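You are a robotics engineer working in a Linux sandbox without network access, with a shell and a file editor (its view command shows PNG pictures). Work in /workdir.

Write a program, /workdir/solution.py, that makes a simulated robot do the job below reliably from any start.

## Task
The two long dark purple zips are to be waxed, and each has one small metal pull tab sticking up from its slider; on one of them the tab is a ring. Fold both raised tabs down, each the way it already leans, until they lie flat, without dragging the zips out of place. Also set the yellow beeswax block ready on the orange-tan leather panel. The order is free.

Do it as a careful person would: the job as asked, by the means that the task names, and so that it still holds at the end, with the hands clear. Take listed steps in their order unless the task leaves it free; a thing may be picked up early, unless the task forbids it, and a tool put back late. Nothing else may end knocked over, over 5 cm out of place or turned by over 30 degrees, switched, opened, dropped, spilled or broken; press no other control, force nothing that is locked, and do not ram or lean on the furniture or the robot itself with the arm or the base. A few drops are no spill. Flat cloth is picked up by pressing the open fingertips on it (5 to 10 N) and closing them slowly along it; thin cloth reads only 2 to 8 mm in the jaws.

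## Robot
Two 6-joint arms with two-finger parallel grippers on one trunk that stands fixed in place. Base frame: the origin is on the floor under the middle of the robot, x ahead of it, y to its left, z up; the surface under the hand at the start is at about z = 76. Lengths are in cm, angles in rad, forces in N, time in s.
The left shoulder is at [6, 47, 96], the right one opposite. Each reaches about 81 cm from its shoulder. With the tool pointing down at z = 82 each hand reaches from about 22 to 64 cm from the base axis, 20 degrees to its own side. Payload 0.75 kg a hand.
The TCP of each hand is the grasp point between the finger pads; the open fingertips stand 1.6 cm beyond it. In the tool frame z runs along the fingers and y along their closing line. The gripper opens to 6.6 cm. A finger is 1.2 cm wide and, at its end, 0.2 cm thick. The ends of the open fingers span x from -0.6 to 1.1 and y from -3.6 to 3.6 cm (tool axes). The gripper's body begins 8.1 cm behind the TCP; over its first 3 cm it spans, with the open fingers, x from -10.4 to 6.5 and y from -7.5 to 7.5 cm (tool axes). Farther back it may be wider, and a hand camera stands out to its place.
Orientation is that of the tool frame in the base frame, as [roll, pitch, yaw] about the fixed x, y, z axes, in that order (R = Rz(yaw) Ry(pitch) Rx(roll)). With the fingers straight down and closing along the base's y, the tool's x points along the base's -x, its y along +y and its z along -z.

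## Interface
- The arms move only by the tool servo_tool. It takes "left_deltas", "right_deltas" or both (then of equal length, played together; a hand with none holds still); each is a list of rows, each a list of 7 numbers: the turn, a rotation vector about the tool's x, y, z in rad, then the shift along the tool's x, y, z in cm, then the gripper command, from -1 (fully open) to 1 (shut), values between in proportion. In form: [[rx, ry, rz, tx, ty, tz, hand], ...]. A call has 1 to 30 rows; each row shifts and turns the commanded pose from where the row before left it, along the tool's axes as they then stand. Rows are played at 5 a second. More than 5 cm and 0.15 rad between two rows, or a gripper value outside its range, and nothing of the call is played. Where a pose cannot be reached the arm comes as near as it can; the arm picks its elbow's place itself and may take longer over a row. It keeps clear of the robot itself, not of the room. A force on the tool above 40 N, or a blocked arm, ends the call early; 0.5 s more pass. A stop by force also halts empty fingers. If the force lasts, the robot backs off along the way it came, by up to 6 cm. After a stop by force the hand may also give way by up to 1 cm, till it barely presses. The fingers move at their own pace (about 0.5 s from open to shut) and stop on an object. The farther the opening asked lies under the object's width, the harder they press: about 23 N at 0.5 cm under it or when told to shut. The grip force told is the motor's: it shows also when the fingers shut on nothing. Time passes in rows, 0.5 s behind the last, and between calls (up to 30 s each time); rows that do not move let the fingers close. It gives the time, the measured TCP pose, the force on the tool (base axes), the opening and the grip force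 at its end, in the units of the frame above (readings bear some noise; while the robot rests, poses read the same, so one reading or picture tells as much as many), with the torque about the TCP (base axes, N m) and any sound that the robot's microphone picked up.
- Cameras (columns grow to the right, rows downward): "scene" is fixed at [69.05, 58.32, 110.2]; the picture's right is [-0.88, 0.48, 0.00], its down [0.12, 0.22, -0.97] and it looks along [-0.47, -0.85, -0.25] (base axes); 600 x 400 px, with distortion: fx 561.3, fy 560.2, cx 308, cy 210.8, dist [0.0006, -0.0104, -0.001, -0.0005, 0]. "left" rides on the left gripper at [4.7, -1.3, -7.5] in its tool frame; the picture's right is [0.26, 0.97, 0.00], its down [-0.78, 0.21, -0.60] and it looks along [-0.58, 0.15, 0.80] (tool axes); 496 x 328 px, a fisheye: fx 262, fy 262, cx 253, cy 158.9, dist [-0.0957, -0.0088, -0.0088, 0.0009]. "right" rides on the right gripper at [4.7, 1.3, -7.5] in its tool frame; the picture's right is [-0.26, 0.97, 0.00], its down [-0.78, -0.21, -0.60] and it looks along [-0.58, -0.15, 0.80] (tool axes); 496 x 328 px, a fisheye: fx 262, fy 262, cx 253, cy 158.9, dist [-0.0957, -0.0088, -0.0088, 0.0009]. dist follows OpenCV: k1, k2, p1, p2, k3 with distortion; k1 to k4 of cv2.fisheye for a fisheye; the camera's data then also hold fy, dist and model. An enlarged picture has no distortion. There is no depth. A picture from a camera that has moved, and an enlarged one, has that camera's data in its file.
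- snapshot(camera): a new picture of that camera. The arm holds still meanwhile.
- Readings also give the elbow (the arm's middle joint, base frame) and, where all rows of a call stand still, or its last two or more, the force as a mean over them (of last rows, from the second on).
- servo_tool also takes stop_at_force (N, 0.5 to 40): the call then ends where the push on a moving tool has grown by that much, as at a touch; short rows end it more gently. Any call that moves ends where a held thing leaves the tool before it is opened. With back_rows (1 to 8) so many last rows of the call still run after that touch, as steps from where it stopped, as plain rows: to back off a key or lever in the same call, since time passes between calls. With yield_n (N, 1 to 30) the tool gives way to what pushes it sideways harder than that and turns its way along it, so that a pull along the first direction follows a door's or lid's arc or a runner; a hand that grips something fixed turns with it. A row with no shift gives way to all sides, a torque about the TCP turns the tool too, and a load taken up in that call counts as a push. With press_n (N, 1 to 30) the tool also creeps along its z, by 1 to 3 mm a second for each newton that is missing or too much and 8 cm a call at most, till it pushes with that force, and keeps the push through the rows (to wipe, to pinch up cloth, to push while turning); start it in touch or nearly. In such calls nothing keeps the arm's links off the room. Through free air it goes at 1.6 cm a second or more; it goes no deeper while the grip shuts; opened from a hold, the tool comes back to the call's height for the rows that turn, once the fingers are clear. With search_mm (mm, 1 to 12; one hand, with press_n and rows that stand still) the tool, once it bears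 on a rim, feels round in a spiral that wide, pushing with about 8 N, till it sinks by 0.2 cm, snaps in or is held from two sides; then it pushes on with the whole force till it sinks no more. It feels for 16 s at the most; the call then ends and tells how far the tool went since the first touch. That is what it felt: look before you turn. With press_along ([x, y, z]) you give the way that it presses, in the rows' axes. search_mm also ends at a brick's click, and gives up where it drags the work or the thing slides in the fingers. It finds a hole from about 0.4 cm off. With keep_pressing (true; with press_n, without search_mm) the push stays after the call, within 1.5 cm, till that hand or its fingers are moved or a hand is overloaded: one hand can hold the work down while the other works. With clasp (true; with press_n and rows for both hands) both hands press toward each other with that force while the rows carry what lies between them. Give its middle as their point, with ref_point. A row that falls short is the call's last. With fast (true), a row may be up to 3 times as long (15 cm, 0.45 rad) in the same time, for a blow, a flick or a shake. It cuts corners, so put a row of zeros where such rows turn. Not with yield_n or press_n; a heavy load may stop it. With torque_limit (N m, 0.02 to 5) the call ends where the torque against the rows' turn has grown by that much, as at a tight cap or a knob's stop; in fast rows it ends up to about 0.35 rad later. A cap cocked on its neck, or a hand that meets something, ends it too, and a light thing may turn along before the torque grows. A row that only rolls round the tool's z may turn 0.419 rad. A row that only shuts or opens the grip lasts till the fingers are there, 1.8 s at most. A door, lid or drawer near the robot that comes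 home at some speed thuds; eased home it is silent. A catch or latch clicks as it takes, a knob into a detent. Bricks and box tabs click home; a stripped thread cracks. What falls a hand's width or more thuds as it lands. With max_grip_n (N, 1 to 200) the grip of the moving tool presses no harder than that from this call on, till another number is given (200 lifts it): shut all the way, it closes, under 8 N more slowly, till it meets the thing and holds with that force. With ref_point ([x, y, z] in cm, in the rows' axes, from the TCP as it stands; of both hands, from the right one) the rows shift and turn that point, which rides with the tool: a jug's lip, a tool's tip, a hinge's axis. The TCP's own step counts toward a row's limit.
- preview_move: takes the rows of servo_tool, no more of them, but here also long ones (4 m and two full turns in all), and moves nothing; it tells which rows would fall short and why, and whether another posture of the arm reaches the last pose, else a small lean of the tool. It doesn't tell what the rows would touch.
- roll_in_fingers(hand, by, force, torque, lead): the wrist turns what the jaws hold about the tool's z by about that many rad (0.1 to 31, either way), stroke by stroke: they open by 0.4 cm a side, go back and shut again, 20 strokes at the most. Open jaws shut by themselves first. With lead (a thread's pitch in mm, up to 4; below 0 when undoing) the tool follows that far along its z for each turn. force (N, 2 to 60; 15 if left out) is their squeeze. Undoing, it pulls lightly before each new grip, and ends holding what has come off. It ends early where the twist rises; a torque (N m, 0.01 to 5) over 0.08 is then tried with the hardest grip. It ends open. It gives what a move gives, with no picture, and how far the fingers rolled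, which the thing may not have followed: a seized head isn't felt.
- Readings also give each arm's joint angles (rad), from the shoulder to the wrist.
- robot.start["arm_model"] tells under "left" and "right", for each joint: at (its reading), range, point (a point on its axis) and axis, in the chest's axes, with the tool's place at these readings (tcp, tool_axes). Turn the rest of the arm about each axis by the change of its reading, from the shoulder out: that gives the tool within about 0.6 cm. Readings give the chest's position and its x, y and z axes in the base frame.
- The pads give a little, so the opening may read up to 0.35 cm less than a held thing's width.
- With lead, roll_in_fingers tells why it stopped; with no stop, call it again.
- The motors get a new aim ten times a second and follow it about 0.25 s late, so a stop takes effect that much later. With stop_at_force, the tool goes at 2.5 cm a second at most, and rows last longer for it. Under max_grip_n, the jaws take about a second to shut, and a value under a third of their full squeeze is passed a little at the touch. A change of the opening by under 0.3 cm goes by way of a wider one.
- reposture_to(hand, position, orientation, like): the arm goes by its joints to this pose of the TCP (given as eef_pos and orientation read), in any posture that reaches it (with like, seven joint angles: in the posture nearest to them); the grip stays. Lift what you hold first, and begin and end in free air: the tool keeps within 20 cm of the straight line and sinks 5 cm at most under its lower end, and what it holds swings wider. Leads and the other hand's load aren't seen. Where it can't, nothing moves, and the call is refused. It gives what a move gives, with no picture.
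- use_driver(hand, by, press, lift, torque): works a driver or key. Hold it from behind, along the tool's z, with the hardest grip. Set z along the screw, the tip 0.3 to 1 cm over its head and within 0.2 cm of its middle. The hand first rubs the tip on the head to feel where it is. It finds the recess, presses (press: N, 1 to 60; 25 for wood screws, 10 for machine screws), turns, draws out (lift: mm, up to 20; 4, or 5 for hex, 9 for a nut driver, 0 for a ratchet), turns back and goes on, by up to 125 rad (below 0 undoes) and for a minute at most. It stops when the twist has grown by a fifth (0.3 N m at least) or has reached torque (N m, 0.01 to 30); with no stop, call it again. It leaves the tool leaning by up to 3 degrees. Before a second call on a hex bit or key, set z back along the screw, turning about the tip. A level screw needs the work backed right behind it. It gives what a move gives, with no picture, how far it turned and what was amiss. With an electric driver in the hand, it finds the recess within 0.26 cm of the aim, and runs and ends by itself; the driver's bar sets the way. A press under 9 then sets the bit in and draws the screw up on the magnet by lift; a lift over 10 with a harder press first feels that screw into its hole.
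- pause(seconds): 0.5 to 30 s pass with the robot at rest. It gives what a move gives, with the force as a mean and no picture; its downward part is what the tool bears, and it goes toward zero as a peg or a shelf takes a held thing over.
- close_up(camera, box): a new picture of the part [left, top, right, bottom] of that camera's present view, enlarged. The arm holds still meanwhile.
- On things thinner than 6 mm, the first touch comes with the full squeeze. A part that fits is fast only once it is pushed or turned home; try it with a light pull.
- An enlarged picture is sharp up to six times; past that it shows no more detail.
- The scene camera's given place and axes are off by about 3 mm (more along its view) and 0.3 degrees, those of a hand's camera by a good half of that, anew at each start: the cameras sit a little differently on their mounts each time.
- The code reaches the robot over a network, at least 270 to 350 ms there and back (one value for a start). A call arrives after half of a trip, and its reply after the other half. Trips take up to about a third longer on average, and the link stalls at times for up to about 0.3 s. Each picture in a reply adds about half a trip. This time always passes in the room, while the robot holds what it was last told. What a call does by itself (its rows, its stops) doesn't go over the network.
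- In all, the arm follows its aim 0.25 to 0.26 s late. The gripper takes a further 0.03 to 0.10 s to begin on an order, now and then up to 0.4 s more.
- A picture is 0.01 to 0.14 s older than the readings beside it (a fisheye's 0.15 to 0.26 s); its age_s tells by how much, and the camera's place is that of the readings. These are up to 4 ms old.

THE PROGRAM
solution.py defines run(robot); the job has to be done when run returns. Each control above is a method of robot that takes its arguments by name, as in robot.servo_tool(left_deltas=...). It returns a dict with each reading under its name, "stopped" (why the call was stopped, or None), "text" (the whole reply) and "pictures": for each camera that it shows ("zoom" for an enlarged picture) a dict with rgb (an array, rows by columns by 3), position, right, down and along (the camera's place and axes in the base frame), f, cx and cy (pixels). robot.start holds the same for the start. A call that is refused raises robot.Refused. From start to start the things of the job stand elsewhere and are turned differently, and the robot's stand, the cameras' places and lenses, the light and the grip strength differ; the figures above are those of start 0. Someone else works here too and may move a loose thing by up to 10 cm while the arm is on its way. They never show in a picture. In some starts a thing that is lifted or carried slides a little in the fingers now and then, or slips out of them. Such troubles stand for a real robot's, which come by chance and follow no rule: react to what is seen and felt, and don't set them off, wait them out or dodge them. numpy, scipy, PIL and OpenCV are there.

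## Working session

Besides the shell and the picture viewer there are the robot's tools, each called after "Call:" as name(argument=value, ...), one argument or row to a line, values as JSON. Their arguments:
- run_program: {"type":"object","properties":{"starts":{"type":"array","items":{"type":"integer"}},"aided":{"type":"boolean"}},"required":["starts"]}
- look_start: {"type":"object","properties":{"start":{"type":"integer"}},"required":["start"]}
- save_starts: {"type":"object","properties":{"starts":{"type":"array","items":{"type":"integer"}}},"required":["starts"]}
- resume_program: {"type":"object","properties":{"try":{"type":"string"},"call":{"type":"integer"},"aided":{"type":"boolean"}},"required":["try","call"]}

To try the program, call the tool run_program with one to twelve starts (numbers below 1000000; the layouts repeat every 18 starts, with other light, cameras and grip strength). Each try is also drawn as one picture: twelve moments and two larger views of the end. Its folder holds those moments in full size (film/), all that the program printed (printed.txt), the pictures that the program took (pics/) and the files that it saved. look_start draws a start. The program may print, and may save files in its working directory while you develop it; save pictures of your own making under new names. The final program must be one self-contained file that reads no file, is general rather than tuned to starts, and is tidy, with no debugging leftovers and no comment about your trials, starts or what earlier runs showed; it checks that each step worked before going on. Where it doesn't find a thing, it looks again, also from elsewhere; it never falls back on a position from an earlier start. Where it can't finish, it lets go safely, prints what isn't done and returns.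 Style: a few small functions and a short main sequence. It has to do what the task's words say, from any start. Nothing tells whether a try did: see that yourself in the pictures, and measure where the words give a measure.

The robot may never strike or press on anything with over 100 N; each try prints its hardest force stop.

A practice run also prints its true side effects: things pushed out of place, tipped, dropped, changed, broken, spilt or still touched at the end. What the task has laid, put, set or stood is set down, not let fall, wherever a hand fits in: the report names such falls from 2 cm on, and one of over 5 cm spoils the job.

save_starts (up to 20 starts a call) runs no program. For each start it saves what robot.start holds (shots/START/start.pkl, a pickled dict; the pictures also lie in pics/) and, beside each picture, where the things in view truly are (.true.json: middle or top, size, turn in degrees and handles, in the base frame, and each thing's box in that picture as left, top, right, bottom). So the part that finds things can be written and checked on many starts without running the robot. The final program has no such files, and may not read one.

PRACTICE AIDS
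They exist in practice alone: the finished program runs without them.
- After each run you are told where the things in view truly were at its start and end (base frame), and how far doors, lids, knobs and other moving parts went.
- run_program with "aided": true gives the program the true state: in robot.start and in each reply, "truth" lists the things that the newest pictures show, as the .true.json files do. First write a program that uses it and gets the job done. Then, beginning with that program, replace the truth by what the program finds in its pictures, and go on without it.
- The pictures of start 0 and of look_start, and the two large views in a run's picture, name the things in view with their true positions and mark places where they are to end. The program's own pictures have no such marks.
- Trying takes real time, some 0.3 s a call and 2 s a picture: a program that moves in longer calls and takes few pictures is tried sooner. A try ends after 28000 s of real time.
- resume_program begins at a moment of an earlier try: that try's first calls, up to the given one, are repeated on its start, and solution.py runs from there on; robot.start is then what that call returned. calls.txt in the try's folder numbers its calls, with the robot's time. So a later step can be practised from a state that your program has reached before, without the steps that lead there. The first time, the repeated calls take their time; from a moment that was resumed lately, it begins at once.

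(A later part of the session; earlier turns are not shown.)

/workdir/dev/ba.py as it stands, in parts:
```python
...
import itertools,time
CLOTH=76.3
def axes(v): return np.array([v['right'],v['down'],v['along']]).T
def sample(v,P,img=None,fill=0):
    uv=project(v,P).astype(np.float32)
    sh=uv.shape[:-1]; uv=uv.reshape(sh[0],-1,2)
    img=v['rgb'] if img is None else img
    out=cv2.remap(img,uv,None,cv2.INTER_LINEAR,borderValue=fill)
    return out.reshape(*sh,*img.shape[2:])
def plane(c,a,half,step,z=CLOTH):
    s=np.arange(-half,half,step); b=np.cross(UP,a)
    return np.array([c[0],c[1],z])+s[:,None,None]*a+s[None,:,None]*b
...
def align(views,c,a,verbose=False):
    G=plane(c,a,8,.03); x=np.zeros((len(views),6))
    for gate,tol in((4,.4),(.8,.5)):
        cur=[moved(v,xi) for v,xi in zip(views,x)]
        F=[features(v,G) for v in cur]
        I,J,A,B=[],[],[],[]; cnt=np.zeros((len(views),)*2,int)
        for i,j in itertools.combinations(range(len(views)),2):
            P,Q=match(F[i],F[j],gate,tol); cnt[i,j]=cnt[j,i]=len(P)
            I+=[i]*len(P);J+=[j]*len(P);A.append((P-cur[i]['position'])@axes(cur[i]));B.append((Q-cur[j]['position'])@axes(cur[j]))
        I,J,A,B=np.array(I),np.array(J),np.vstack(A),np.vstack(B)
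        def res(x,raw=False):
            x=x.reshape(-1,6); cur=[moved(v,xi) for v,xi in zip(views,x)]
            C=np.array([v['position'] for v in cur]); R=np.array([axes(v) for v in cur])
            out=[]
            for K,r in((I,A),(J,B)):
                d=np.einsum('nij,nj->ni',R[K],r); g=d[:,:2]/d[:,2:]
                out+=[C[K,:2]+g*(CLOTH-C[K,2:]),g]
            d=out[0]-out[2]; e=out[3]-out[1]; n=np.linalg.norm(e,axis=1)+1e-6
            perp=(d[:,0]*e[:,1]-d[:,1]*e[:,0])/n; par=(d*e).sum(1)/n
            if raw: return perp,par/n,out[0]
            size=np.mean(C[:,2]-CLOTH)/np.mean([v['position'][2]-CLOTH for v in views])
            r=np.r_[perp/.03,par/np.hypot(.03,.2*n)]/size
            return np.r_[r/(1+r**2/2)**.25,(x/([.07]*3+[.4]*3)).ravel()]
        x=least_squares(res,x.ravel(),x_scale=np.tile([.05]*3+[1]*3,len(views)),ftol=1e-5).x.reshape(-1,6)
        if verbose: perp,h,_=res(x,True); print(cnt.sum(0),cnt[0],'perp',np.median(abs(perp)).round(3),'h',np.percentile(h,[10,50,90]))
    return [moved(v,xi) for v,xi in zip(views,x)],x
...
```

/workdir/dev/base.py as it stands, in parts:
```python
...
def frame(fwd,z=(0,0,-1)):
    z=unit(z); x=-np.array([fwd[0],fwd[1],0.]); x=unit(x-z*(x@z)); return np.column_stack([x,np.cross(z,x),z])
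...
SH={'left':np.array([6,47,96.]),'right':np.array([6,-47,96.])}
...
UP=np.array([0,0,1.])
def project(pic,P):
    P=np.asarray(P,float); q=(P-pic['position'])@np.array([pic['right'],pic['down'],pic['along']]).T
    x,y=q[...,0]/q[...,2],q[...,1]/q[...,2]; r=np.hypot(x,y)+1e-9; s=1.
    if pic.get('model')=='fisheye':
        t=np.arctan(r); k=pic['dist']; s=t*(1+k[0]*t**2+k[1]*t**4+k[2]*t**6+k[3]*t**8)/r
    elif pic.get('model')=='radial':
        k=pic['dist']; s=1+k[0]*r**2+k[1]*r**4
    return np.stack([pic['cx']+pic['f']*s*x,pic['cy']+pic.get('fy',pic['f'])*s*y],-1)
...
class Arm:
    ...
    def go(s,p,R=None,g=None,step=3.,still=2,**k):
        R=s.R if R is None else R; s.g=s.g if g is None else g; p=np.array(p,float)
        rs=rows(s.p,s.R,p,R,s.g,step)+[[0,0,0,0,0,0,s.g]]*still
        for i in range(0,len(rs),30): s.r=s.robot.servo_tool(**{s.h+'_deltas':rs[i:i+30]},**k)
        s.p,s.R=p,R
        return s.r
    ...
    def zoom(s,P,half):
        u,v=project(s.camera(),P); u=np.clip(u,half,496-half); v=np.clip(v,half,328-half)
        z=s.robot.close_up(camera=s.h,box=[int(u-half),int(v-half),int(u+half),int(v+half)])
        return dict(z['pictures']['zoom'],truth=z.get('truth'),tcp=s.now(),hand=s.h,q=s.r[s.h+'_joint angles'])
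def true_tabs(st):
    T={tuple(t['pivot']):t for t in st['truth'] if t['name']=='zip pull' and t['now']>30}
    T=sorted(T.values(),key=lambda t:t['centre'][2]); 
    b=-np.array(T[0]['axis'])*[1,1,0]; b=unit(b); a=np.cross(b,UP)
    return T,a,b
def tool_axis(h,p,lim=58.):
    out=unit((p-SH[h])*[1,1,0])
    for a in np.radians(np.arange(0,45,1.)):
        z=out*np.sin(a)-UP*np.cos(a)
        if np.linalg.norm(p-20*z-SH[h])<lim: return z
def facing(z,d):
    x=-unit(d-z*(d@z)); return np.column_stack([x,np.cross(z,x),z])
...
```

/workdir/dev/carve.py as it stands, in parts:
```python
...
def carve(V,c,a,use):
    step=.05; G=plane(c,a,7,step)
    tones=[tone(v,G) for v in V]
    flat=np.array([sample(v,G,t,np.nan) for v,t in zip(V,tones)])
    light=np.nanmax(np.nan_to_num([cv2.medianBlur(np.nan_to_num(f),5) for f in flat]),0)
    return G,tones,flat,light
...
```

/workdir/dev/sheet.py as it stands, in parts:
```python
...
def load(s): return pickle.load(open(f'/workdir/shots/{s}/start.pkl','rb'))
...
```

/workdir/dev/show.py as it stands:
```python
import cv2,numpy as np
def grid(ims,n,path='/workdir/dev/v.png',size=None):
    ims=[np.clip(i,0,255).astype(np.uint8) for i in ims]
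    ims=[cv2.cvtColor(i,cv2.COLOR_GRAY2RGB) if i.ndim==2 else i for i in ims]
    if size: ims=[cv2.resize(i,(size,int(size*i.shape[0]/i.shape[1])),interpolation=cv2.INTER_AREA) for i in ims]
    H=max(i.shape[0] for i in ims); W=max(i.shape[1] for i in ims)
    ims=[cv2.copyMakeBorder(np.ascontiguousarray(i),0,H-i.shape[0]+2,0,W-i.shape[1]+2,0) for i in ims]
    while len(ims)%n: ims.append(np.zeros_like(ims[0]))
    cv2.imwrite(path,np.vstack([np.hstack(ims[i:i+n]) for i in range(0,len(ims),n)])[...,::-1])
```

```bash
cd /workdir; cat runs/005_start4/printed.txt | head -24
```

```text
arrive err [ 0.06  0.04 -0.1 ] dq [-2. -1.  5.  3. -7.  1.] q [  613.   890.   785.    -3.  1084. -1747.] F [-24.8, 16.5, -2.4]
still err [ 0.05  0.05 -0.11] dq [-2. -0.  5.  3. -6.  1.] q [  613.   890.   785.    -3.  1086. -1747.] F [-21.8, 15.3, -1.9]
still err [ 0.04  0.05 -0.12] dq [-2. -1.  6.  3. -7.  1.] q [  613.   890.   784.    -3.  1086. -1747.] F [-20.8, 14.8, -1.6]
still err [ 0.02  0.05 -0.12] dq [-2. -2.  8.  3. -8.  1.] q [  613.   890.   784.    -2.  1086. -1747.] F [-18.9, 13.1, -1.8]
[ 0.   0.  -0.5] err [ 0.03  0.05 -0.39] dq [ -1.  -3.  20.   1. -22.   2.] q [  613.   895.   782.    -2.  1084. -1749.] F [-13.3, 8.0, 2.5]
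[ 0.   0.  -0.5] err [-0.13  0.15 -0.61] dq [ -1.  -5.  29.   2. -22.   2.] q [  613.   901.   784.    -2.  1072. -1749.] F [-0.6, -0.8, 4.6]
[ 0.   0.  -0.5] err [-0.14  0.15 -0.75] dq [ -1.  -2.  28.   1. -22.   3.] q [  613.   902.   791.    -2.  1059. -1749.] F [3.8, -3.9, 5.2]
[ 0.   0.  -0.5] err [-0.16  0.12 -0.71] dq [ -0.   1.  21.   1. -15.   4.] q [  613.   906.   805.    -2.  1042. -1749.] F [4.4, -3.8, 5.9]
[ 0.   0.  -0.5] err [-0.2   0.1  -0.69] dq [  0.  -2.  27.   1. -20.   4.] q [  613.   911.   810.    -2.  1031. -1749.] F [4.3, -3.4, 5.7]
[0.  0.  0.5] err [-0.12  0.05 -0.12] dq [ -0.  -8.  19.   3. -13.   2.] q [  611.   913.   810.    -2.  1037. -1749.] F [-16.7, 10.4, 0.2]
[0.  0.  0.5] err [ 0.   -0.06  0.43] dq [  1. -11.  10.   1.  -8.   5.] q [  611.   913.   808.    -2.  1049. -1749.] F [-18.7, 12.8, -2.8]
[0.  0.  0.5] err [ 0.1  -0.1   0.81] dq [  0. -16.   7.  -0.  -8.   5.] q [  611.   913.   801.    -2.  1061. -1749.] F [-15.8, 11.7, -3.2]
[0.  0.  0.5] err [ 0.09 -0.12  1.07] dq [  1. -22.  11.   1. -10.   5.] q [  611.   915.   791.    -2.  1073. -1749.] F [-14.1, 9.9, -4.1]
[0.  0.  0.5] err [ 0.09 -0.11  1.28] dq [  0. -28.  16.   1. -13.   4.] q [  611.   915.   778.    -2.  1087. -1749.] F [-12.8, 9.6, -4.7]
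[0.  0.  0.5] err [ 0.14 -0.17  1.62] dq [  0. -31.  11.   2. -11.   3.] q [  611.   915.   773.    -2.  1100. -1749.] F [-10.5, 7.0, -5.7]
[0.  0.  0.5] err [ 0.13 -0.16  1.75] dq [  0. -33.  12.   2. -10.   4.] q [  611.   915.   757.    -2.  1115. -1749.] F [-8.4, 5.7, -6.4]
[0.  0.  0.5] err [ 0.11 -0.16  1.82] dq [  1. -36.  17.  -0. -13.   5.] q [  611.   916.   742.    -2.  1133. -1749.] F [-8.0, 4.9, -7.0]
[ 0.   0.  -0.5] err [ 0.03 -0.08  1.24] dq [  0. -32.  26.   1. -20.   3.] q [  611.   915.   742.    -2.  1127. -1749.] F [11.3, -8.8, 0.7]
[ 0.   0.  -0.5] err [-0.06 -0.01  0.81] dq [  0. -26.  27.   1. -18.   5.] q [  611.   915.   749.    -2.  1112. -1749.] F [16.1, -12.3, 2.8]
[ 0.   0.  -0.5] err [-0.06  0.    0.61] dq [  0. -24.  29.   1. -21.   5.] q [  611.   913.   761.    -2.  1100. -1749.] F [14.6, -10.0, 3.9]
[ 0.   0.  -0.5] err [-0.1   0.03  0.37] dq [  1. -21.  31.  -0. -22.   5.] q [  611.   913.   771.    -2.  1084. -1749.] F [12.9, -9.1, 4.1]
[ 0.   0.  -0.5] err [-0.08  0.03  0.19] dq [  0. -15.  25.   0. -19.   5.] q [  611.   911.   785.    -2.  1068. -1749.] F [12.4, -8.0, 3.1]
[ 0.   0.  -0.5] err [-0.18  0.11 -0.3 ] dq [  0. -12.  34.  -0. -24.   4.] q [  611.   913.   785.    -2.  1061. -1749.] F [0.3, 0.9, 3.3]
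[ 0.   0.  -0.5] err [-0.19  0.12 -0.48] dq [  0.  -7.  29.  -1. -20.   4.] q [  611.   911.   799.    -2.  1045. -1751.] F [5.3, -4.4, 5.1]
```

```bash
cd /workdir; cat dev/base.py > solution.py; cat >> solution.py <<'E'
def run(robot):
    st=robot.start
    T,a,b=true_tabs(st)
    c=np.mean([t['pivot'] for t in T],0)
    arms={h:Arm(robot,h) for h in SH}
    park={'left':[28,34,104],'right':[28,-34,104]}
    for h in arms: arms[h].go(park[h],frame([1,0]))
    log={'T':T,'a':a,'b':b,'scene':robot.snapshot(camera='scene')['pictures']['scene']}
    u,v=project(st['pictures']['scene'],c)
    log['scenezoom']=robot.close_up(camera='scene',box=[int(u-100),int(min(v,300)-100),int(u+100),int(min(v,300)+100)])['pictures']['zoom']
    views=[]
    for h,side in (('right',-1),('left',1)):
        A=arms[h]; spots=[]
        for az in np.radians(np.arange(-30,36,5)):
            p=c+15*(side*b*np.cos(az)-a*np.sin(az)); p[2]=82
            if p[0]>24 and np.linalg.norm((p-SH[h])[:2])<69: spots.append(p)
        spots=[spots[i] for i in np.linspace(0,len(spots)-1,3).round().astype(int)]
        A.go([*spots[0][:2],92],facing(tool_axis(h,spots[0]),c-spots[0]))
        for p in spots:
            A.go(p,facing(tool_axis(h,p),c-p)); views.append(A.zoom(c,75)); views[-1]['cmd']=p
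        if h=='left':
            top=c-b*0; top[2]=89
            A.go(top,facing(tool_axis(h,top),-b)); views.append(A.zoom(c,100)); views[-1]['cmd']=top
            for t in T:
                p=np.array(t['pivot'])+[0,0,5.]
                A.go(p+[0,0,3],facing(tool_axis(h,p),-b),g=1); A.go(p); views.append(A.zoom(np.array(t['pivot'])+2*b,130)); views[-1]['cmd']=p
        A.go([*A.p[:2],95]); A.go(park[h],frame([1,0]))
    log['views']=views
    pickle.dump(log,open('log.pkl','wb'))
E
cd dev; python3 - <<'E'
from base import *; from show import grid
ims=[]
for s in (2,5,13,16,17,7):
    L=pickle.load(open(f'../runs/004_start{s}/log.pkl','rb')); v=L['shut']; p,R=v['tcp']; im=(255*(v['rgb']/255.)**.5).astype(np.uint8)
    for q,col in (([0,0,1.6],(0,255,0)),([.6,0,1.6],(255,0,0)),([-.6,0,1.6],(0,0,255)),([.6,.2,1.6],(255,255,0)),([.6,-.2,1.6],(255,255,0))):
        cv2.circle(im,tuple(project(v,p+R@q).astype(int)),4,col,-1)
    ims.append(im)
grid(ims,6,size=300)
E
```

```text
(no output)
```

View /workdir/dev/v.png

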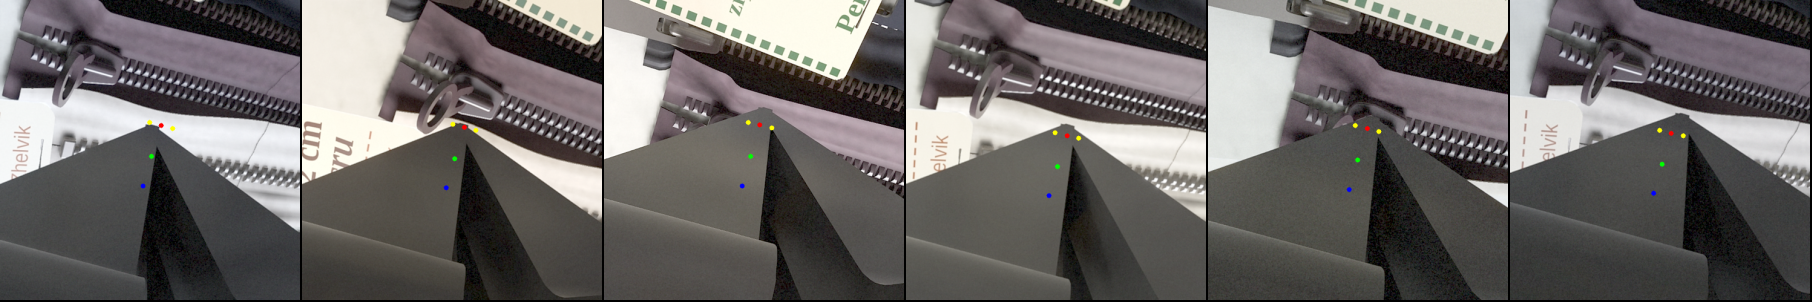

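Call:
run_program(
  starts=[6,14,3,11],
  aided=true,
)

```text
start 6: the program ran to its end; ended at 56 s after 30 calls; force stops 0; side effects: none; picture: runs/006_start6/film.png
truly, at the start (base frame, cm): zip pull middle [58.5, 6.4, 77.2], turned to 60.0 degrees (shut 0.0, open 165.0); zip pull middle [58.9, 13.7, 77.3], turned to 60.0 degrees (shut 0.0, open 165.0); beeswax block middle [41.4, -2.9, 77.0], turned 135.0 degrees; stiff leather panel middle [52.0, -9.3, 76.1], turned 119.0 degrees; stiff leather panel middle [38.5, -12.4, 76.1], turned -139.0 degrees; felt dauber middle [37.1, -25.1, 78.7], turned -135.0 degrees; stiff leather panel middle [49.9, -23.7, 76.1], turned -130.0 degrees; nail brush middle [46.3, -34.3, 77.7], turned -45.0 degrees; zip pull middle [58.8, 16.6, 76.5], turned to -0.0 degrees (shut 0.0, open 165.0); zip tape middle [58.4, 10.9, 76.4], turned to 0.0 degrees (shut 0.0, open 100.0); zip slider middle [59.4, 13.2, 76.2], slid to -0.0 (shut 0.0, open 36.4); zip tape middle [57.8, 7.0, 76.2], turned to 0.0 degrees (shut 0.0, open 100.0); zip slider middle [58.1, 6.9, 76.2], slid to 0.0 (shut 0.0, open 31.2); zip tape middle [60.5, 12.4, 76.3], turned to -0.0 degrees (shut 0.0, open 100.0); zip tape middle [61.1, 14.0, 76.1], turned to -0.0 degrees (shut 0.0, open 100.0); zip pull middle [62.8, 19.7, 76.7], turned to -0.0 degrees (shut 0.0, open 165.0)
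truly, at the end (base frame, cm): zip pull middle [58.5, 6.4, 77.2], turned to 60.0 degrees (shut 0.0, open 165.0); zip pull middle [58.9, 13.7, 77.3], turned to 60.0 degrees (shut 0.0, open 165.0); beeswax block middle [41.4, -2.9, 77.0], turned 135.0 degrees; stiff leather panel middle [52.0, -9.3, 76.1], turned 119.0 degrees; felt dauber middle [37.1, -25.1, 78.7], turned -135.0 degrees; nail brush middle [46.3, -34.3, 77.7], turned -45.0 degrees; stiff leather panel middle [38.5, -12.4, 76.1], turned -139.0 degrees; stiff leather panel middle [49.9, -23.7, 76.1], turned -130.0 degrees; empty bobbin middle [60.1, -31.8, 76.6], turned -55.0 degrees; zip pull middle [58.8, 16.6, 76.5], turned to -0.0 degrees (shut 0.0, open 165.0)
truly, parts that move: zip pull turns from 0 (shut) to 165 (open) degrees: 60 at the start, 60 to 60 on the way, 60 at the end; zip pull turns from 0 (shut) to 165 (open) degrees: 60 at the start, 60 to 60 on the way, 60 at the end; zip pull turns from 0 (shut) to 165 (open) degrees: -0 at the start, -0 to -0 on the way, -0 at the end; zip tape turns from 0 (shut) to 100 (open) degrees: 0 at the start, 0 to 0 on the way, 0 at the end; zip slider slides from 0 (shut) to 364 (open) mm: -0 at the start, -0 to -0 on the way, -0 at the end; zip tape turns from 0 (shut) to 100 (open) degrees: 0 at the start, 0 to 0 on the way, 0 at the end; zip slider slides from 0 (shut) to 312 (open) mm: 0 at the start, 0 to 0 on the way, 0 at the end; zip tape turns from 0 (shut) to 100 (open) degrees: -0 at the start, -0 to -0 on the way, -0 at the end

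start 14: the program ran to its end; ended at 56 s after 30 calls; force stops 0; side effects: none; picture: runs/006_start14/film.png
truly, at the start (base frame, cm): zip pull middle [58.5, 6.4, 77.2], turned to 60.0 degrees (shut 0.0, open 165.0); zip pull middle [58.9, 13.7, 77.3], turned to 60.0 degrees (shut 0.0, open 165.0); beeswax block middle [48.5, -11.4, 77.0], turned -36.0 degrees; stiff leather panel middle [61.3, -15.8, 76.1], turned -129.0 degrees; stiff leather panel middle [38.5, -12.4, 76.1], turned -139.0 degrees; felt dauber middle [37.1, -25.1, 78.7], turned -135.0 degrees; stiff leather panel middle [49.9, -23.7, 76.1], turned -130.0 degrees; nail brush middle [46.3, -34.3, 77.7], turned -45.0 degrees; zip tape middle [58.4, 11.0, 76.4], turned to 0.0 degrees (shut 0.0, open 100.0); zip tape middle [57.8, 7.1, 76.2], turned to 0.0 degrees (shut 0.0, open 100.0); zip slider middle [58.1, 6.9, 76.2], slid to 0.0 (shut 0.0, open 31.2); zip pull middle [58.8, 16.6, 76.5], turned to -0.0 degrees (shut 0.0, open 165.0); zip slider middle [59.3, 13.2, 76.2], slid to -0.0 (shut 0.0, open 36.4); zip tape middle [60.5, 12.4, 76.3], turned to -0.0 degrees (shut 0.0, open 100.0); zip tape middle [61.1, 14.0, 76.1], turned to -0.0 degrees (shut 0.0, open 100.0); zip tape middle [63.1, 14.5, 76.3], turned to 0.4 degrees (shut 0.0, open 100.0)
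truly, at the end (base frame, cm): zip pull middle [58.5, 6.4, 77.2], turned to 60.0 degrees (shut 0.0, open 165.0); zip pull middle [58.9, 13.7, 77.3], turned to 60.0 degrees (shut 0.0, open 165.0); beeswax block middle [48.5, -11.4, 77.0], turned -36.0 degrees; stiff leather panel middle [61.3, -15.8, 76.1], turned -129.0 degrees; felt dauber middle [37.1, -25.1, 78.7], turned -135.0 degrees; nail brush middle [46.3, -34.3, 77.7], turned -45.0 degrees; stiff leather panel middle [38.5, -12.4, 76.1], turned -139.0 degrees; stiff leather panel middle [49.9, -23.7, 76.1], turned -130.0 degrees; empty bobbin middle [60.1, -31.8, 76.6], turned -55.0 degrees; zip pull middle [58.8, 16.6, 76.5], turned to -0.0 degrees (shut 0.0, open 165.0)
truly, parts that move: zip pull turns from 0 (shut) to 165 (open) degrees: 60 at the start, 60 to 60 on the way, 60 at the end; zip pull turns from 0 (shut) to 165 (open) degrees: 60 at the start, 60 to 60 on the way, 60 at the end; zip tape turns from 0 (shut) to 100 (open) degrees: 0 at the start, 0 to 0 on the way, 0 at the end; zip tape turns from 0 (shut) to 100 (open) degrees: 0 at the start, 0 to 0 on the way, 0 at the end; zip slider slides from 0 (shut) to 312 (open) mm: 0 at the start, 0 to 0 on the way, 0 at the end; zip pull turns from 0 (shut) to 165 (open) degrees: -0 at the start, -0 to -0 on the way, -0 at the end; zip slider slides from 0 (shut) to 364 (open) mm: -0 at the start, -0 to -0 on the way, -0 at the end; zip tape turns from 0 (shut) to 100 (open) degrees: -0 at the start, -0 to -0 on the way, -0 at the end

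start 3: the program ran to its end; ended at 53 s after 30 calls; force stops 0; side effects: none; picture: runs/006_start3/film.png
truly, at the start (base frame, cm): zip pull middle [36.9, -4.1, 77.2], turned to 60.0 degrees (shut 0.0, open 165.0); zip pull middle [32.0, 1.3, 77.3], turned to 60.0 degrees (shut 0.0, open 165.0); beeswax block middle [31.2, -20.6, 77.0], turned 125.0 degrees; stiff leather panel middle [45.4, -21.6, 76.1], turned 77.0 degrees; stiff leather panel middle [52.0, -31.5, 76.1], turned -85.0 degrees; stiff leather panel middle [36.0, -31.5, 76.1], turned -94.0 degrees; felt dauber middle [44.0, -41.5, 78.7], turned -90.0 degrees; sewing needle middle [39.6, 18.9, 78.7], turned 56.0 degrees; zip pull middle [30.5, 8.3, 76.7], turned to -0.0 degrees (shut 0.0, open 165.0); sewing needle middle [38.9, 17.9, 77.9], turned 57.0 degrees; zip tape middle [32.1, 8.3, 76.4], turned to 0.9 degrees (shut 0.0, open 100.0); zip slider middle [31.8, 8.2, 76.4], slid to 0.0 (shut 0.0, open 31.7); zip pull middle [31.2, 12.9, 76.5], turned to -0.0 degrees (shut 0.0, open 165.0); sewing needle middle [39.2, 19.8, 78.5], turned 57.0 degrees; zip tape middle [33.1, 12.7, 76.1], turned to 0.3 degrees (shut 0.0, open 100.0); zip slider middle [32.0, 12.8, 76.2], slid to 0.0 (shut 0.0, open 44.4)
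truly, at the end (base frame, cm): zip pull middle [36.9, -4.1, 77.2], turned to 60.0 degrees (shut 0.0, open 165.0); zip pull middle [32.0, 1.3, 77.3], turned to 60.0 degrees (shut 0.0, open 165.0); beeswax block middle [31.2, -20.6, 77.0], turned 125.0 degrees; stiff leather panel middle [45.4, -21.6, 76.1], turned 77.0 degrees; thread cone middle [35.3, 37.3, 80.8], turned 105.0 degrees; linen thread roll middle [35.4, 29.5, 77.9], turned -92.0 degrees; thread cone middle [43.0, 37.0, 80.8], turned -93.0 degrees; clear cone sleeve middle [43.0, 37.0, 80.1], turned -93.0 degrees; stiff leather panel middle [36.0, -31.5, 76.1], turned -94.0 degrees; linen thread roll middle [35.3, 23.8, 77.7], turned -102.0 degrees; thread spool middle [43.2, 29.7, 77.7], turned -96.0 degrees; thread end middle [33.5, 22.3, 76.0]; felt dauber middle [44.0, -41.5, 78.7], turned -90.0 degrees; plain needle cork middle [41.7, 25.0, 77.4], turned 52.0 degrees; sewing needle middle [39.2, 19.8, 78.5], turned 57.0 degrees; printed needle cork middle [34.5, 18.9, 77.5], turned 64.0 degrees
truly, parts that move: zip pull turns from 0 (shut) to 165 (open) degrees: 60 at the start, 60 to 60 on the way, 60 at the end; zip pull turns from 0 (shut) to 165 (open) degrees: 60 at the start, 60 to 60 on the way, 60 at the end; zip pull turns from 0 (shut) to 165 (open) degrees: -0 at the start, -0 to -0 on the way, -0 at the end; zip tape turns from 0 (shut) to 100 (open) degrees: 0.9 at the start, 0.9 to 0.9 on the way, 0.9 at the end; zip slider slides from 0 (shut) to 317 (open) mm: 0 at the start, 0 to 0 on the way, 0 at the end; zip pull turns from 0 (shut) to 165 (open) degrees: -0 at the start, -0 to -0 on the way, -0 at the end; zip tape turns from 0 (shut) to 100 (open) degrees: 0.3 at the start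, 0.3 to 0.3 on the way, 0.3 at the end; zip slider slides from 0 (shut) to 444 (open) mm: 0 at the start, 0 to 0 on the way, 0 at the end

start 11: the program ran to its end; ended at 54 s after 30 calls; force stops 0; side effects: none; picture: runs/006_start11/film.png
truly, at the start (base frame, cm): zip pull middle [41.9, -4.1, 77.2], turned to 60.0 degrees (shut 0.0, open 165.0); zip pull middle [37.0, 1.3, 77.3], turned to 60.0 degrees (shut 0.0, open 165.0); beeswax block middle [43.3, -19.0, 77.0], turned 16.0 degrees; stiff leather panel middle [54.7, -21.0, 76.1], turned 110.0 degrees; zip pull middle [35.5, 8.3, 76.7], turned to -0.0 degrees (shut 0.0, open 165.0); zip pull middle [36.2, 12.9, 76.5], turned to -0.0 degrees (shut 0.0, open 165.0); zip slider middle [36.8, 8.2, 76.4], slid to 0.0 (shut 0.0, open 31.7); zip tape middle [37.1, 8.3, 76.4], turned to 0.9 degrees (shut 0.0, open 100.0); zip slider middle [37.0, 12.8, 76.2], slid to 0.0 (shut 0.0, open 44.4); zip pull middle [35.5, 16.0, 76.5], turned to -0.0 degrees (shut 0.0, open 165.0); zip tape middle [38.1, 12.7, 76.1], turned to 0.3 degrees (shut 0.0, open 100.0); zip pull middle [34.8, 3.3, 76.5], turned to -0.0 degrees (shut 0.0, open 165.0); zip slider middle [36.7, 16.0, 76.2], slid to 0.0 (shut 0.0, open 27.0); printed needle cork middle [39.5, 18.9, 77.5], turned 64.0 degrees; zip tape middle [35.9, 16.1, 76.2], turned to 0.0 degrees (shut 0.0, open 100.0); zip pull middle [40.0, 4.8, 76.5], turned to -0.0 degrees (shut 0.0, open 165.0)
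truly, at the end (base frame, cm): zip pull middle [41.9, -4.1, 77.2], turned to 60.0 degrees (shut 0.0, open 165.0); zip pull middle [37.0, 1.3, 77.3], turned to 60.0 degrees (shut 0.0, open 165.0); beeswax block middle [43.3, -19.0, 77.0], turned 16.0 degrees; stiff leather panel middle [54.7, -21.0, 76.1], turned 110.0 degrees; thread cone middle [40.3, 37.3, 80.8], turned 105.0 degrees; linen thread roll middle [40.4, 29.5, 77.9], turned -92.0 degrees; thread cone middle [48.0, 37.0, 80.8], turned -93.0 degrees; linen thread roll middle [40.3, 23.8, 77.7], turned -102.0 degrees; stiff leather panel middle [41.0, -31.5, 76.1], turned -94.0 degrees; thread end middle [38.5, 22.3, 76.0]; printed needle cork middle [39.5, 18.9, 77.5], turned 64.0 degrees; sewing needle middle [44.2, 19.8, 78.5], turned 57.0 degrees; thread spool middle [48.2, 29.7, 77.7], turned -96.0 degrees; thread end middle [46.4, 25.7, 77.1]; plain needle cork middle [46.7, 25.0, 77.4], turned 52.0 degrees; thread end middle [41.7, 20.9, 76.0]
truly, parts that move: zip pull turns from 0 (shut) to 165 (open) degrees: 60 at the start, 60 to 60 on the way, 60 at the end; zip pull turns from 0 (shut) to 165 (open) degrees: 60 at the start, 60 to 60 on the way, 60 at the end; zip pull turns from 0 (shut) to 165 (open) degrees: -0 at the start, -0 to -0 on the way, -0 at the end; zip pull turns from 0 (shut) to 165 (open) degrees: -0 at the start, -0 to -0 on the way, -0 at the end; zip slider slides from 0 (shut) to 317 (open) mm: 0 at the start, 0 to 0 on the way, 0 at the end; zip tape turns from 0 (shut) to 100 (open) degrees: 0.9 at the start, 0.9 to 0.9 on the way, 0.9 at the end; zip slider slides from 0 (shut) to 444 (open) mm: 0 at the start, 0 to 0 on the way, 0 at the end; zip pull turns from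 0 (shut) to 165 (open) degrees: -0 at the start, -0 to -0 on the way, -0 at the end
```

```bash
cd /workdir/dev; sed -i 's/^CLOTH=76.3/CLOTH=76.4/' ba.py; cat > t2.py <<'E'
from ba import *
ims=[]
for s in (6,14,3,11):
    L=pickle.load(open(f'/workdir/runs/006_start{s}/log.pkl','rb'))
    c=np.mean([t['pivot'] for t in L['T']],0); t0=time.time()
    V,x=align(L['views'],c,L['a'],True); print(s,time.time()-t0); print(np.c_[np.degrees(x[:,:3]),x[:,3:]].round(1).tolist())
    L['aligned']=V; pickle.dump(L,open(f'/workdir/dev/al{s}.pkl','wb'))
    ims+=[sample(v,plane(c,L['a'],7,.05)) for v in V]
grid(ims,9,size=215)
E
python3 t2.py
```

```text
[294 411 178 324 288 241 401 304 261] [  0 215   9  12   8   0  18  14  18] perp 0.018 h [-0.26  0.01  0.24]
[702 772 666 563 473 434 588 484 436] [  0 313 178  39  22  24  37  36  53] perp 0.024 h [-0.29  0.01  0.2 ]
6 8.114848136901855
[[0.4, 3.7, -6.3, 0.4, -0.3, 0.9], [-0.6, 3.3, -7.2, -0.1, -0.0, 0.6], [-0.7, 4.1, -7.5, 0.1, 0.3, -0.2], [-3.8, 2.0, 3.3, 0.1, -0.1, -0.6], [-2.7, 1.3, 4.1, 0.0, -0.0, -0.5], [-2.1, 1.1, 4.2, 0.0, -0.0, -0.6], [-2.0, -0.0, 3.9, -0.3, 0.1, -0.0], [-2.4, 0.1, 3.7, -0.1, -0.0, 0.1], [-3.3, -0.2, 4.1, -0.1, 0.1, -0.1]]
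[618 579 688 876 659 625 693 520 710] [  0 154 117  80  43  44  65  46  69] perp 0.009 h [-0.18  0.01  0.09]
[ 793  775  841 1139  807  806  847  652  860] [  0 207 142 108  58  66  77  56  79] perp 0.013 h [-0.21  0.02  0.11]
14 6.603928327560425
[[-2.5, -0.6, -0.2, 0.1, 0.3, 0.8], [-2.4, -0.6, -0.3, 0.1, 0.2, 0.6], [-2.2, -0.7, -0.3, 0.2, 0.2, 0.0], [-3.4, -1.5, 0.2, -0.0, 0.1, -0.0], [-3.7, -1.5, 0.3, -0.0, -0.2, -0.2], [-3.8, -1.8, 0.4, -0.1, -0.3, -0.4], [-3.4, -1.1, 0.2, -0.1, -0.1, 0.3], [-3.4, -1.8, 0.4, -0.1, -0.2, 0.4], [-4.0, -1.6, 0.2, -0.1, -0.2, 0.2]]
[689 588 686 648 587 712 983 533 610] [  0 150 134  67  53  74 103  63  45] perp 0.009 h [-0.16  0.01  0.09]
[ 980  909 1012  876  835  953 1191  625  839] [  0 242 194  99  82 104 122  57  80] perp 0.013 h [-0.21  0.01  0.12]
3 7.4423768520355225
[[-2.3, -1.9, 1.1, -0.3, -0.4, 0.5], [-2.6, -2.1, 1.1, -0.1, -0.6, 0.3], [-2.8, -2.4, 0.9, 0.0, -0.6, -0.2], [-0.3, 0.2, 1.1, -0.1, 0.1, -0.3], [-0.1, -0.1, 1.5, 0.0, 0.0, -0.7], [0.5, -0.7, 1.8, 0.2, 0.2, -1.0], [0.7, -0.5, 1.0, -0.2, 0.5, -0.4], [0.5, -0.2, 1.0, 0.2, 0.4, -0.2], [1.1, -0.4, 1.4, 0.2, 0.3, -0.4]]
[514 537 574 733 675 551 599 360 403] [  0 154 121  70  33  34  56  23  23] perp 0.01 h [-0.16  0.01  0.09]
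[829 771 820 833 892 783 895 492 615] [  0 226 185  89 101  66  77  35  50] perp 0.015 h [-0.25  0.01  0.14]
11 6.665672063827515
[[-3.1, -4.6, 4.7, -0.1, -0.0, 1.1], [-2.8, -4.7, 4.8, -0.2, -0.2, 0.9], [-2.3, -4.9, 4.7, -0.4, 0.0, 0.3], [1.2, -0.7, 0.2, -0.1, -0.1, -0.3], [1.3, -0.9, 0.4, -0.0, 0.0, -0.5], [1.5, -1.7, 0.9, 0.0, 0.0, -0.9], [1.7, -0.3, 0.7, 0.2, 0.2, -0.5], [1.2, -0.1, 0.5, 0.4, 0.2, -0.4], [4.2, -1.3, 0.7, 0.3, -0.1, -0.5]]
```

View /workdir/dev/v.png

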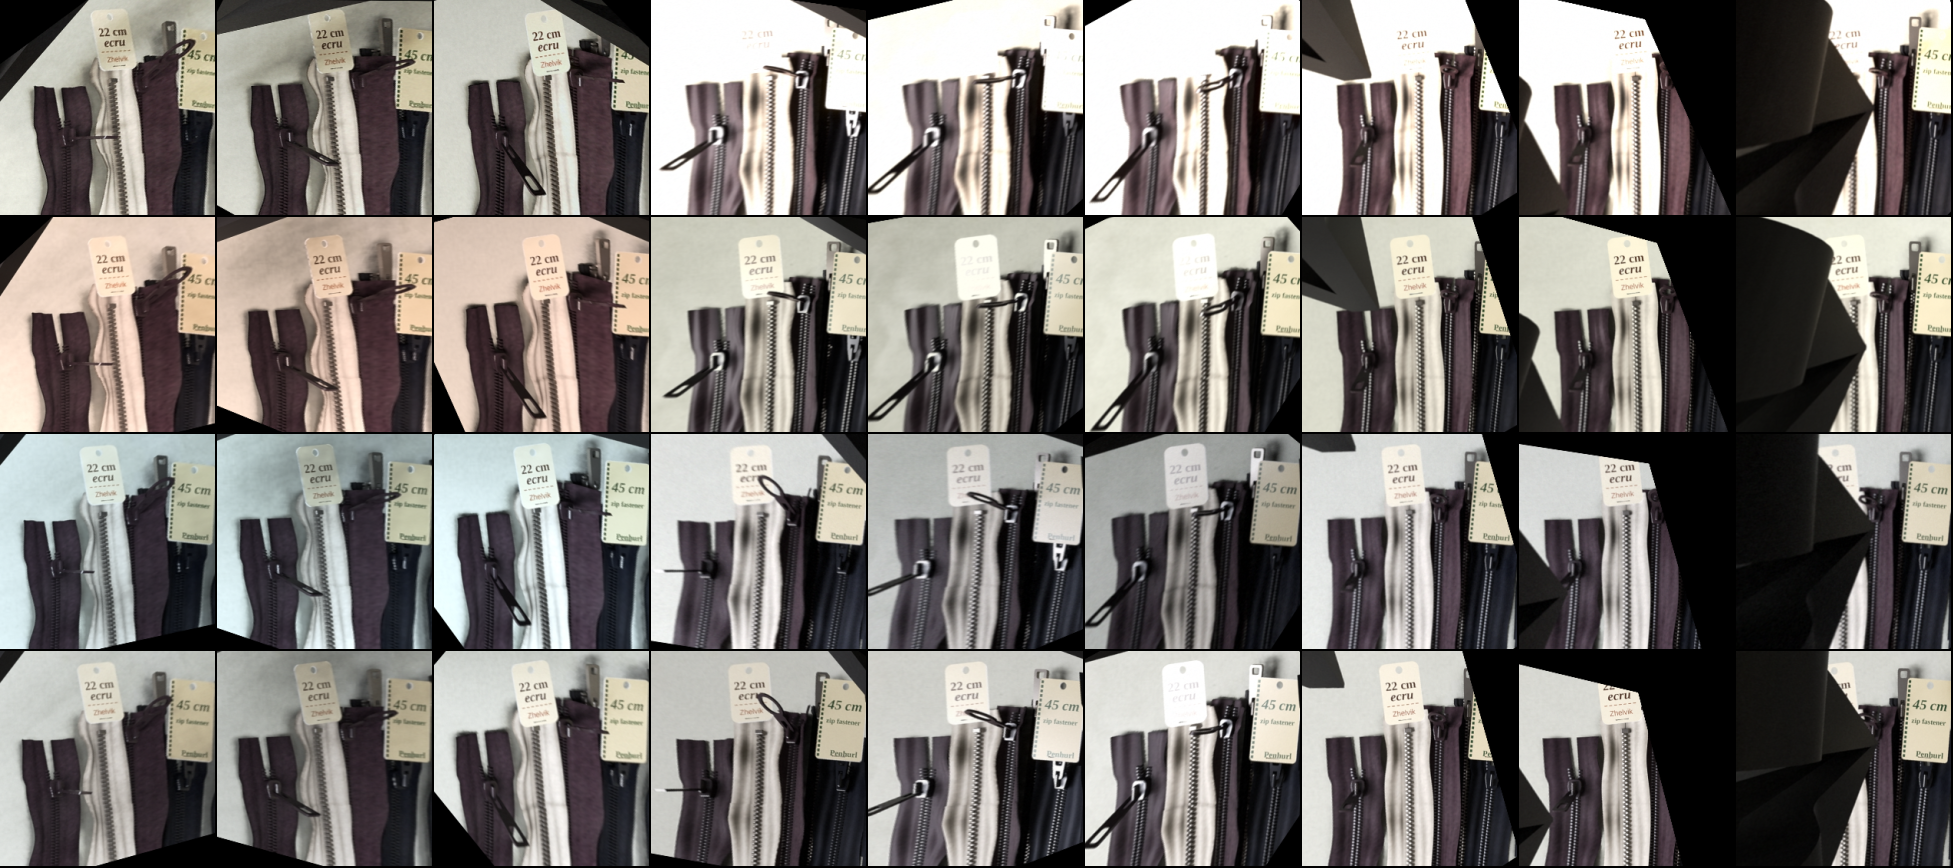

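```bash
cd /workdir/dev; python3 - <<'E'
s=open('ba.py').read()
s=s.replace("for gate,tol in((4,.4),(.8,.5)):","hands=np.array([v['hand'] for v in views]); same=(hands[:,None]==hands)*1.; same/=same.sum(1,keepdims=True)\n    for gate,tol,flat in((8,.4,.3),(2,.4,1.),(.9,.5,2.)):")
s=s.replace("par/np.hypot(.03,.2*n)]/size","par/np.hypot(.03,flat*n)]/size")
s=s.replace("return np.r_[r/(1+r**2/2)**.25,(x/([.07]*3+[.4]*3)).ravel()]","m=same@x\n            return np.r_[r/(1+r**2/2)**.25,(m/([.15]*3+[.8]*3)).ravel(),((x-m)/([.015]*3+[.2]*3)).ravel(),np.mean(np.tanh(par/n/.5))*.5/.1]")
open('ba.py','w').write(s)
E
python3 t2.py; cat > t3.py <<'E'
from carve import *
ims=[]
for s in (6,14,3,11):
    L=pickle.load(open(f'al{s}.pkl','rb')); V=L['aligned'][:7]; a=L['a']; c=np.mean([t['pivot'] for t in L['T']],0)
    G,tones,flat,light=carve(V,c,a,0)
    zs=np.arange(76.4,78.7,.05)
    vol=np.array([[sample(v,G+[0,0,z-CLOTH],t,np.nan) for z in zs] for v,t in zip(V,tones)])
    m=np.nanmax(np.nan_to_num(vol),0)
    occ=m<.45
    ims.append(light*255); ims.append(np.where(occ.any(0),(np.arange(len(zs))[:,None,None]*occ).max(0)*5.5,0))
    for t in L['T']:
        j=int(((np.array(t['pivot'])-G[0,0])@np.cross(UP,a))/.05); i=int(((np.array(t['pivot'])-G[0,0])@a)/.05)
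        for w in (m[::-1,i-46:i+46,j-15:j+15].min(2), m[::-1,i-25:i+25,j-46:j+46].min(1)):
            ims.append(cv2.resize(w*255,None,fx=3,fy=3,interpolation=cv2.INTER_NEAREST))
grid(ims,6,size=250)
E
python3 t3.py
```

```text
[288 327 218 304 251 223 360 294 245] [  0 164  62  11   0   0  16  14  21] perp 0.014 h [-0.28  0.03  0.19]
[566 657 539 395 370 304 461 394 348] [  0 275 125  25  22  11  29  31  48] perp 0.016 h [-0.29  0.08  0.57]
[630 762 628 530 436 434 536 438 390] [  0 324 161  23  21  19  22  28  32] perp 0.024 h [-0.48  0.68  1.7 ]
6 12.329936981201172
[[5.9, 15.5, -6.9, 0.6, 0.2, 0.4], [4.9, 15.2, -7.6, 0.5, 0.3, 1.9], [4.7, 15.8, -8.1, 1.0, 0.5, 2.7], [3.2, 11.0, 3.5, -0.2, -0.4, -0.8], [3.9, 10.5, 4.5, -0.6, -0.2, 0.3], [4.3, 10.3, 4.8, -0.6, -0.4, 0.8], [1.9, 7.8, 3.7, 0.0, -0.2, 0.1], [1.8, 9.3, 3.5, -0.3, 0.1, 0.3], [0.7, 9.5, 4.1, -0.4, 0.1, 0.4]]
[584 557 670 846 636 585 672 508 688] [  0 150 111  79  42  41  54  41  66] perp 0.009 h [-0.18  0.02  0.1 ]
[704 668 768 980 775 712 692 512 759] [  0 173 138  89  50  57  69  48  80] perp 0.01 h [-0.21  0.06  0.22]
[ 777  784  907 1088  879  811  812  634  896] [  0 192 155  93  59  50  76  60  92] perp 0.011 h [-0.31  0.32  0.81]
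14 10.453723907470703
[[1.3, 6.2, -1.3, 0.0, 0.5, 0.5], [1.3, 6.2, -1.5, 0.0, 0.6, 1.3], [1.4, 6.1, -1.6, 0.3, 0.5, 1.8], [0.4, 4.6, -0.8, 0.0, -0.2, -0.3], [0.1, 4.6, -0.8, -0.2, -0.3, 0.1], [0.0, 4.7, -0.8, -0.2, -0.4, 0.4], [-0.2, 4.9, -0.9, 0.3, -0.3, 0.4], [-0.1, 5.2, -1.0, -0.1, -0.2, 0.4], [-0.2, 4.5, -0.9, -0.1, -0.3, 0.4]]
[679 567 650 620 563 670 964 522 581] [  0 151 133  63  51  73 100  64  44] perp 0.009 h [-0.16  0.01  0.09]
[ 909  755  912  799  753  836 1022  543  711] [  0 208 181  96  90 103 107  51  73] perp 0.01 h [-0.13  0.06  0.14]
[ 979  914  968  907  829  939 1154  632  848] [  0 227 180 103  87 116 114  66  86] perp 0.012 h [0.03 0.31 0.42]
3 12.615746974945068
[[-2.3, -0.5, 0.9, -0.3, -0.6, 0.7], [-2.4, -0.7, 0.7, -0.3, -0.7, 0.6], [-2.6, -0.9, 0.7, -0.2, -0.7, 0.2], [-0.4, 1.6, 0.9, 0.0, 0.2, -0.2], [0.0, 1.6, 1.2, 0.1, 0.2, -0.4], [0.5, 0.8, 1.4, 0.1, 0.3, -0.5], [0.5, 1.5, 0.7, 0.1, 0.6, -0.0], [-0.1, 1.4, 0.7, 0.2, 0.5, 0.1], [1.0, 1.5, 1.0, 0.2, 0.3, -0.1]]
[515 494 533 685 676 533 584 347 369] [  0 141 104  69  68  39  58  19  17] perp 0.01 h [-0.16  0.01  0.1 ]
[723 648 703 699 716 621 693 397 482] [  0 194 156  82  86  64  66  30  45] perp 0.011 h [-0.16  0.08  0.16]
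[764 767 796 863 857 748 840 483 570] [  0 220 157  83  88  64  76  32  44] perp 0.014 h [0.04 0.44 0.52]
11 13.188555002212524
[[-2.4, -2.8, 3.9, -0.4, -0.1, 1.0], [-2.2, -2.8, 4.2, -0.4, -0.2, 1.1], [-1.7, -3.0, 4.1, -0.6, 0.1, 0.7], [1.6, 0.8, -0.4, 0.0, -0.2, -0.0], [1.5, 0.6, -0.3, 0.1, -0.0, -0.2], [1.5, 0.2, -0.3, 0.3, 0.1, -0.4], [0.5, 1.3, -0.1, 0.3, 0.4, -0.2], [0.3, 1.8, -0.4, 0.4, 0.2, -0.2], [6.8, 0.9, -0.2, 0.3, -0.3, -0.2]]
```

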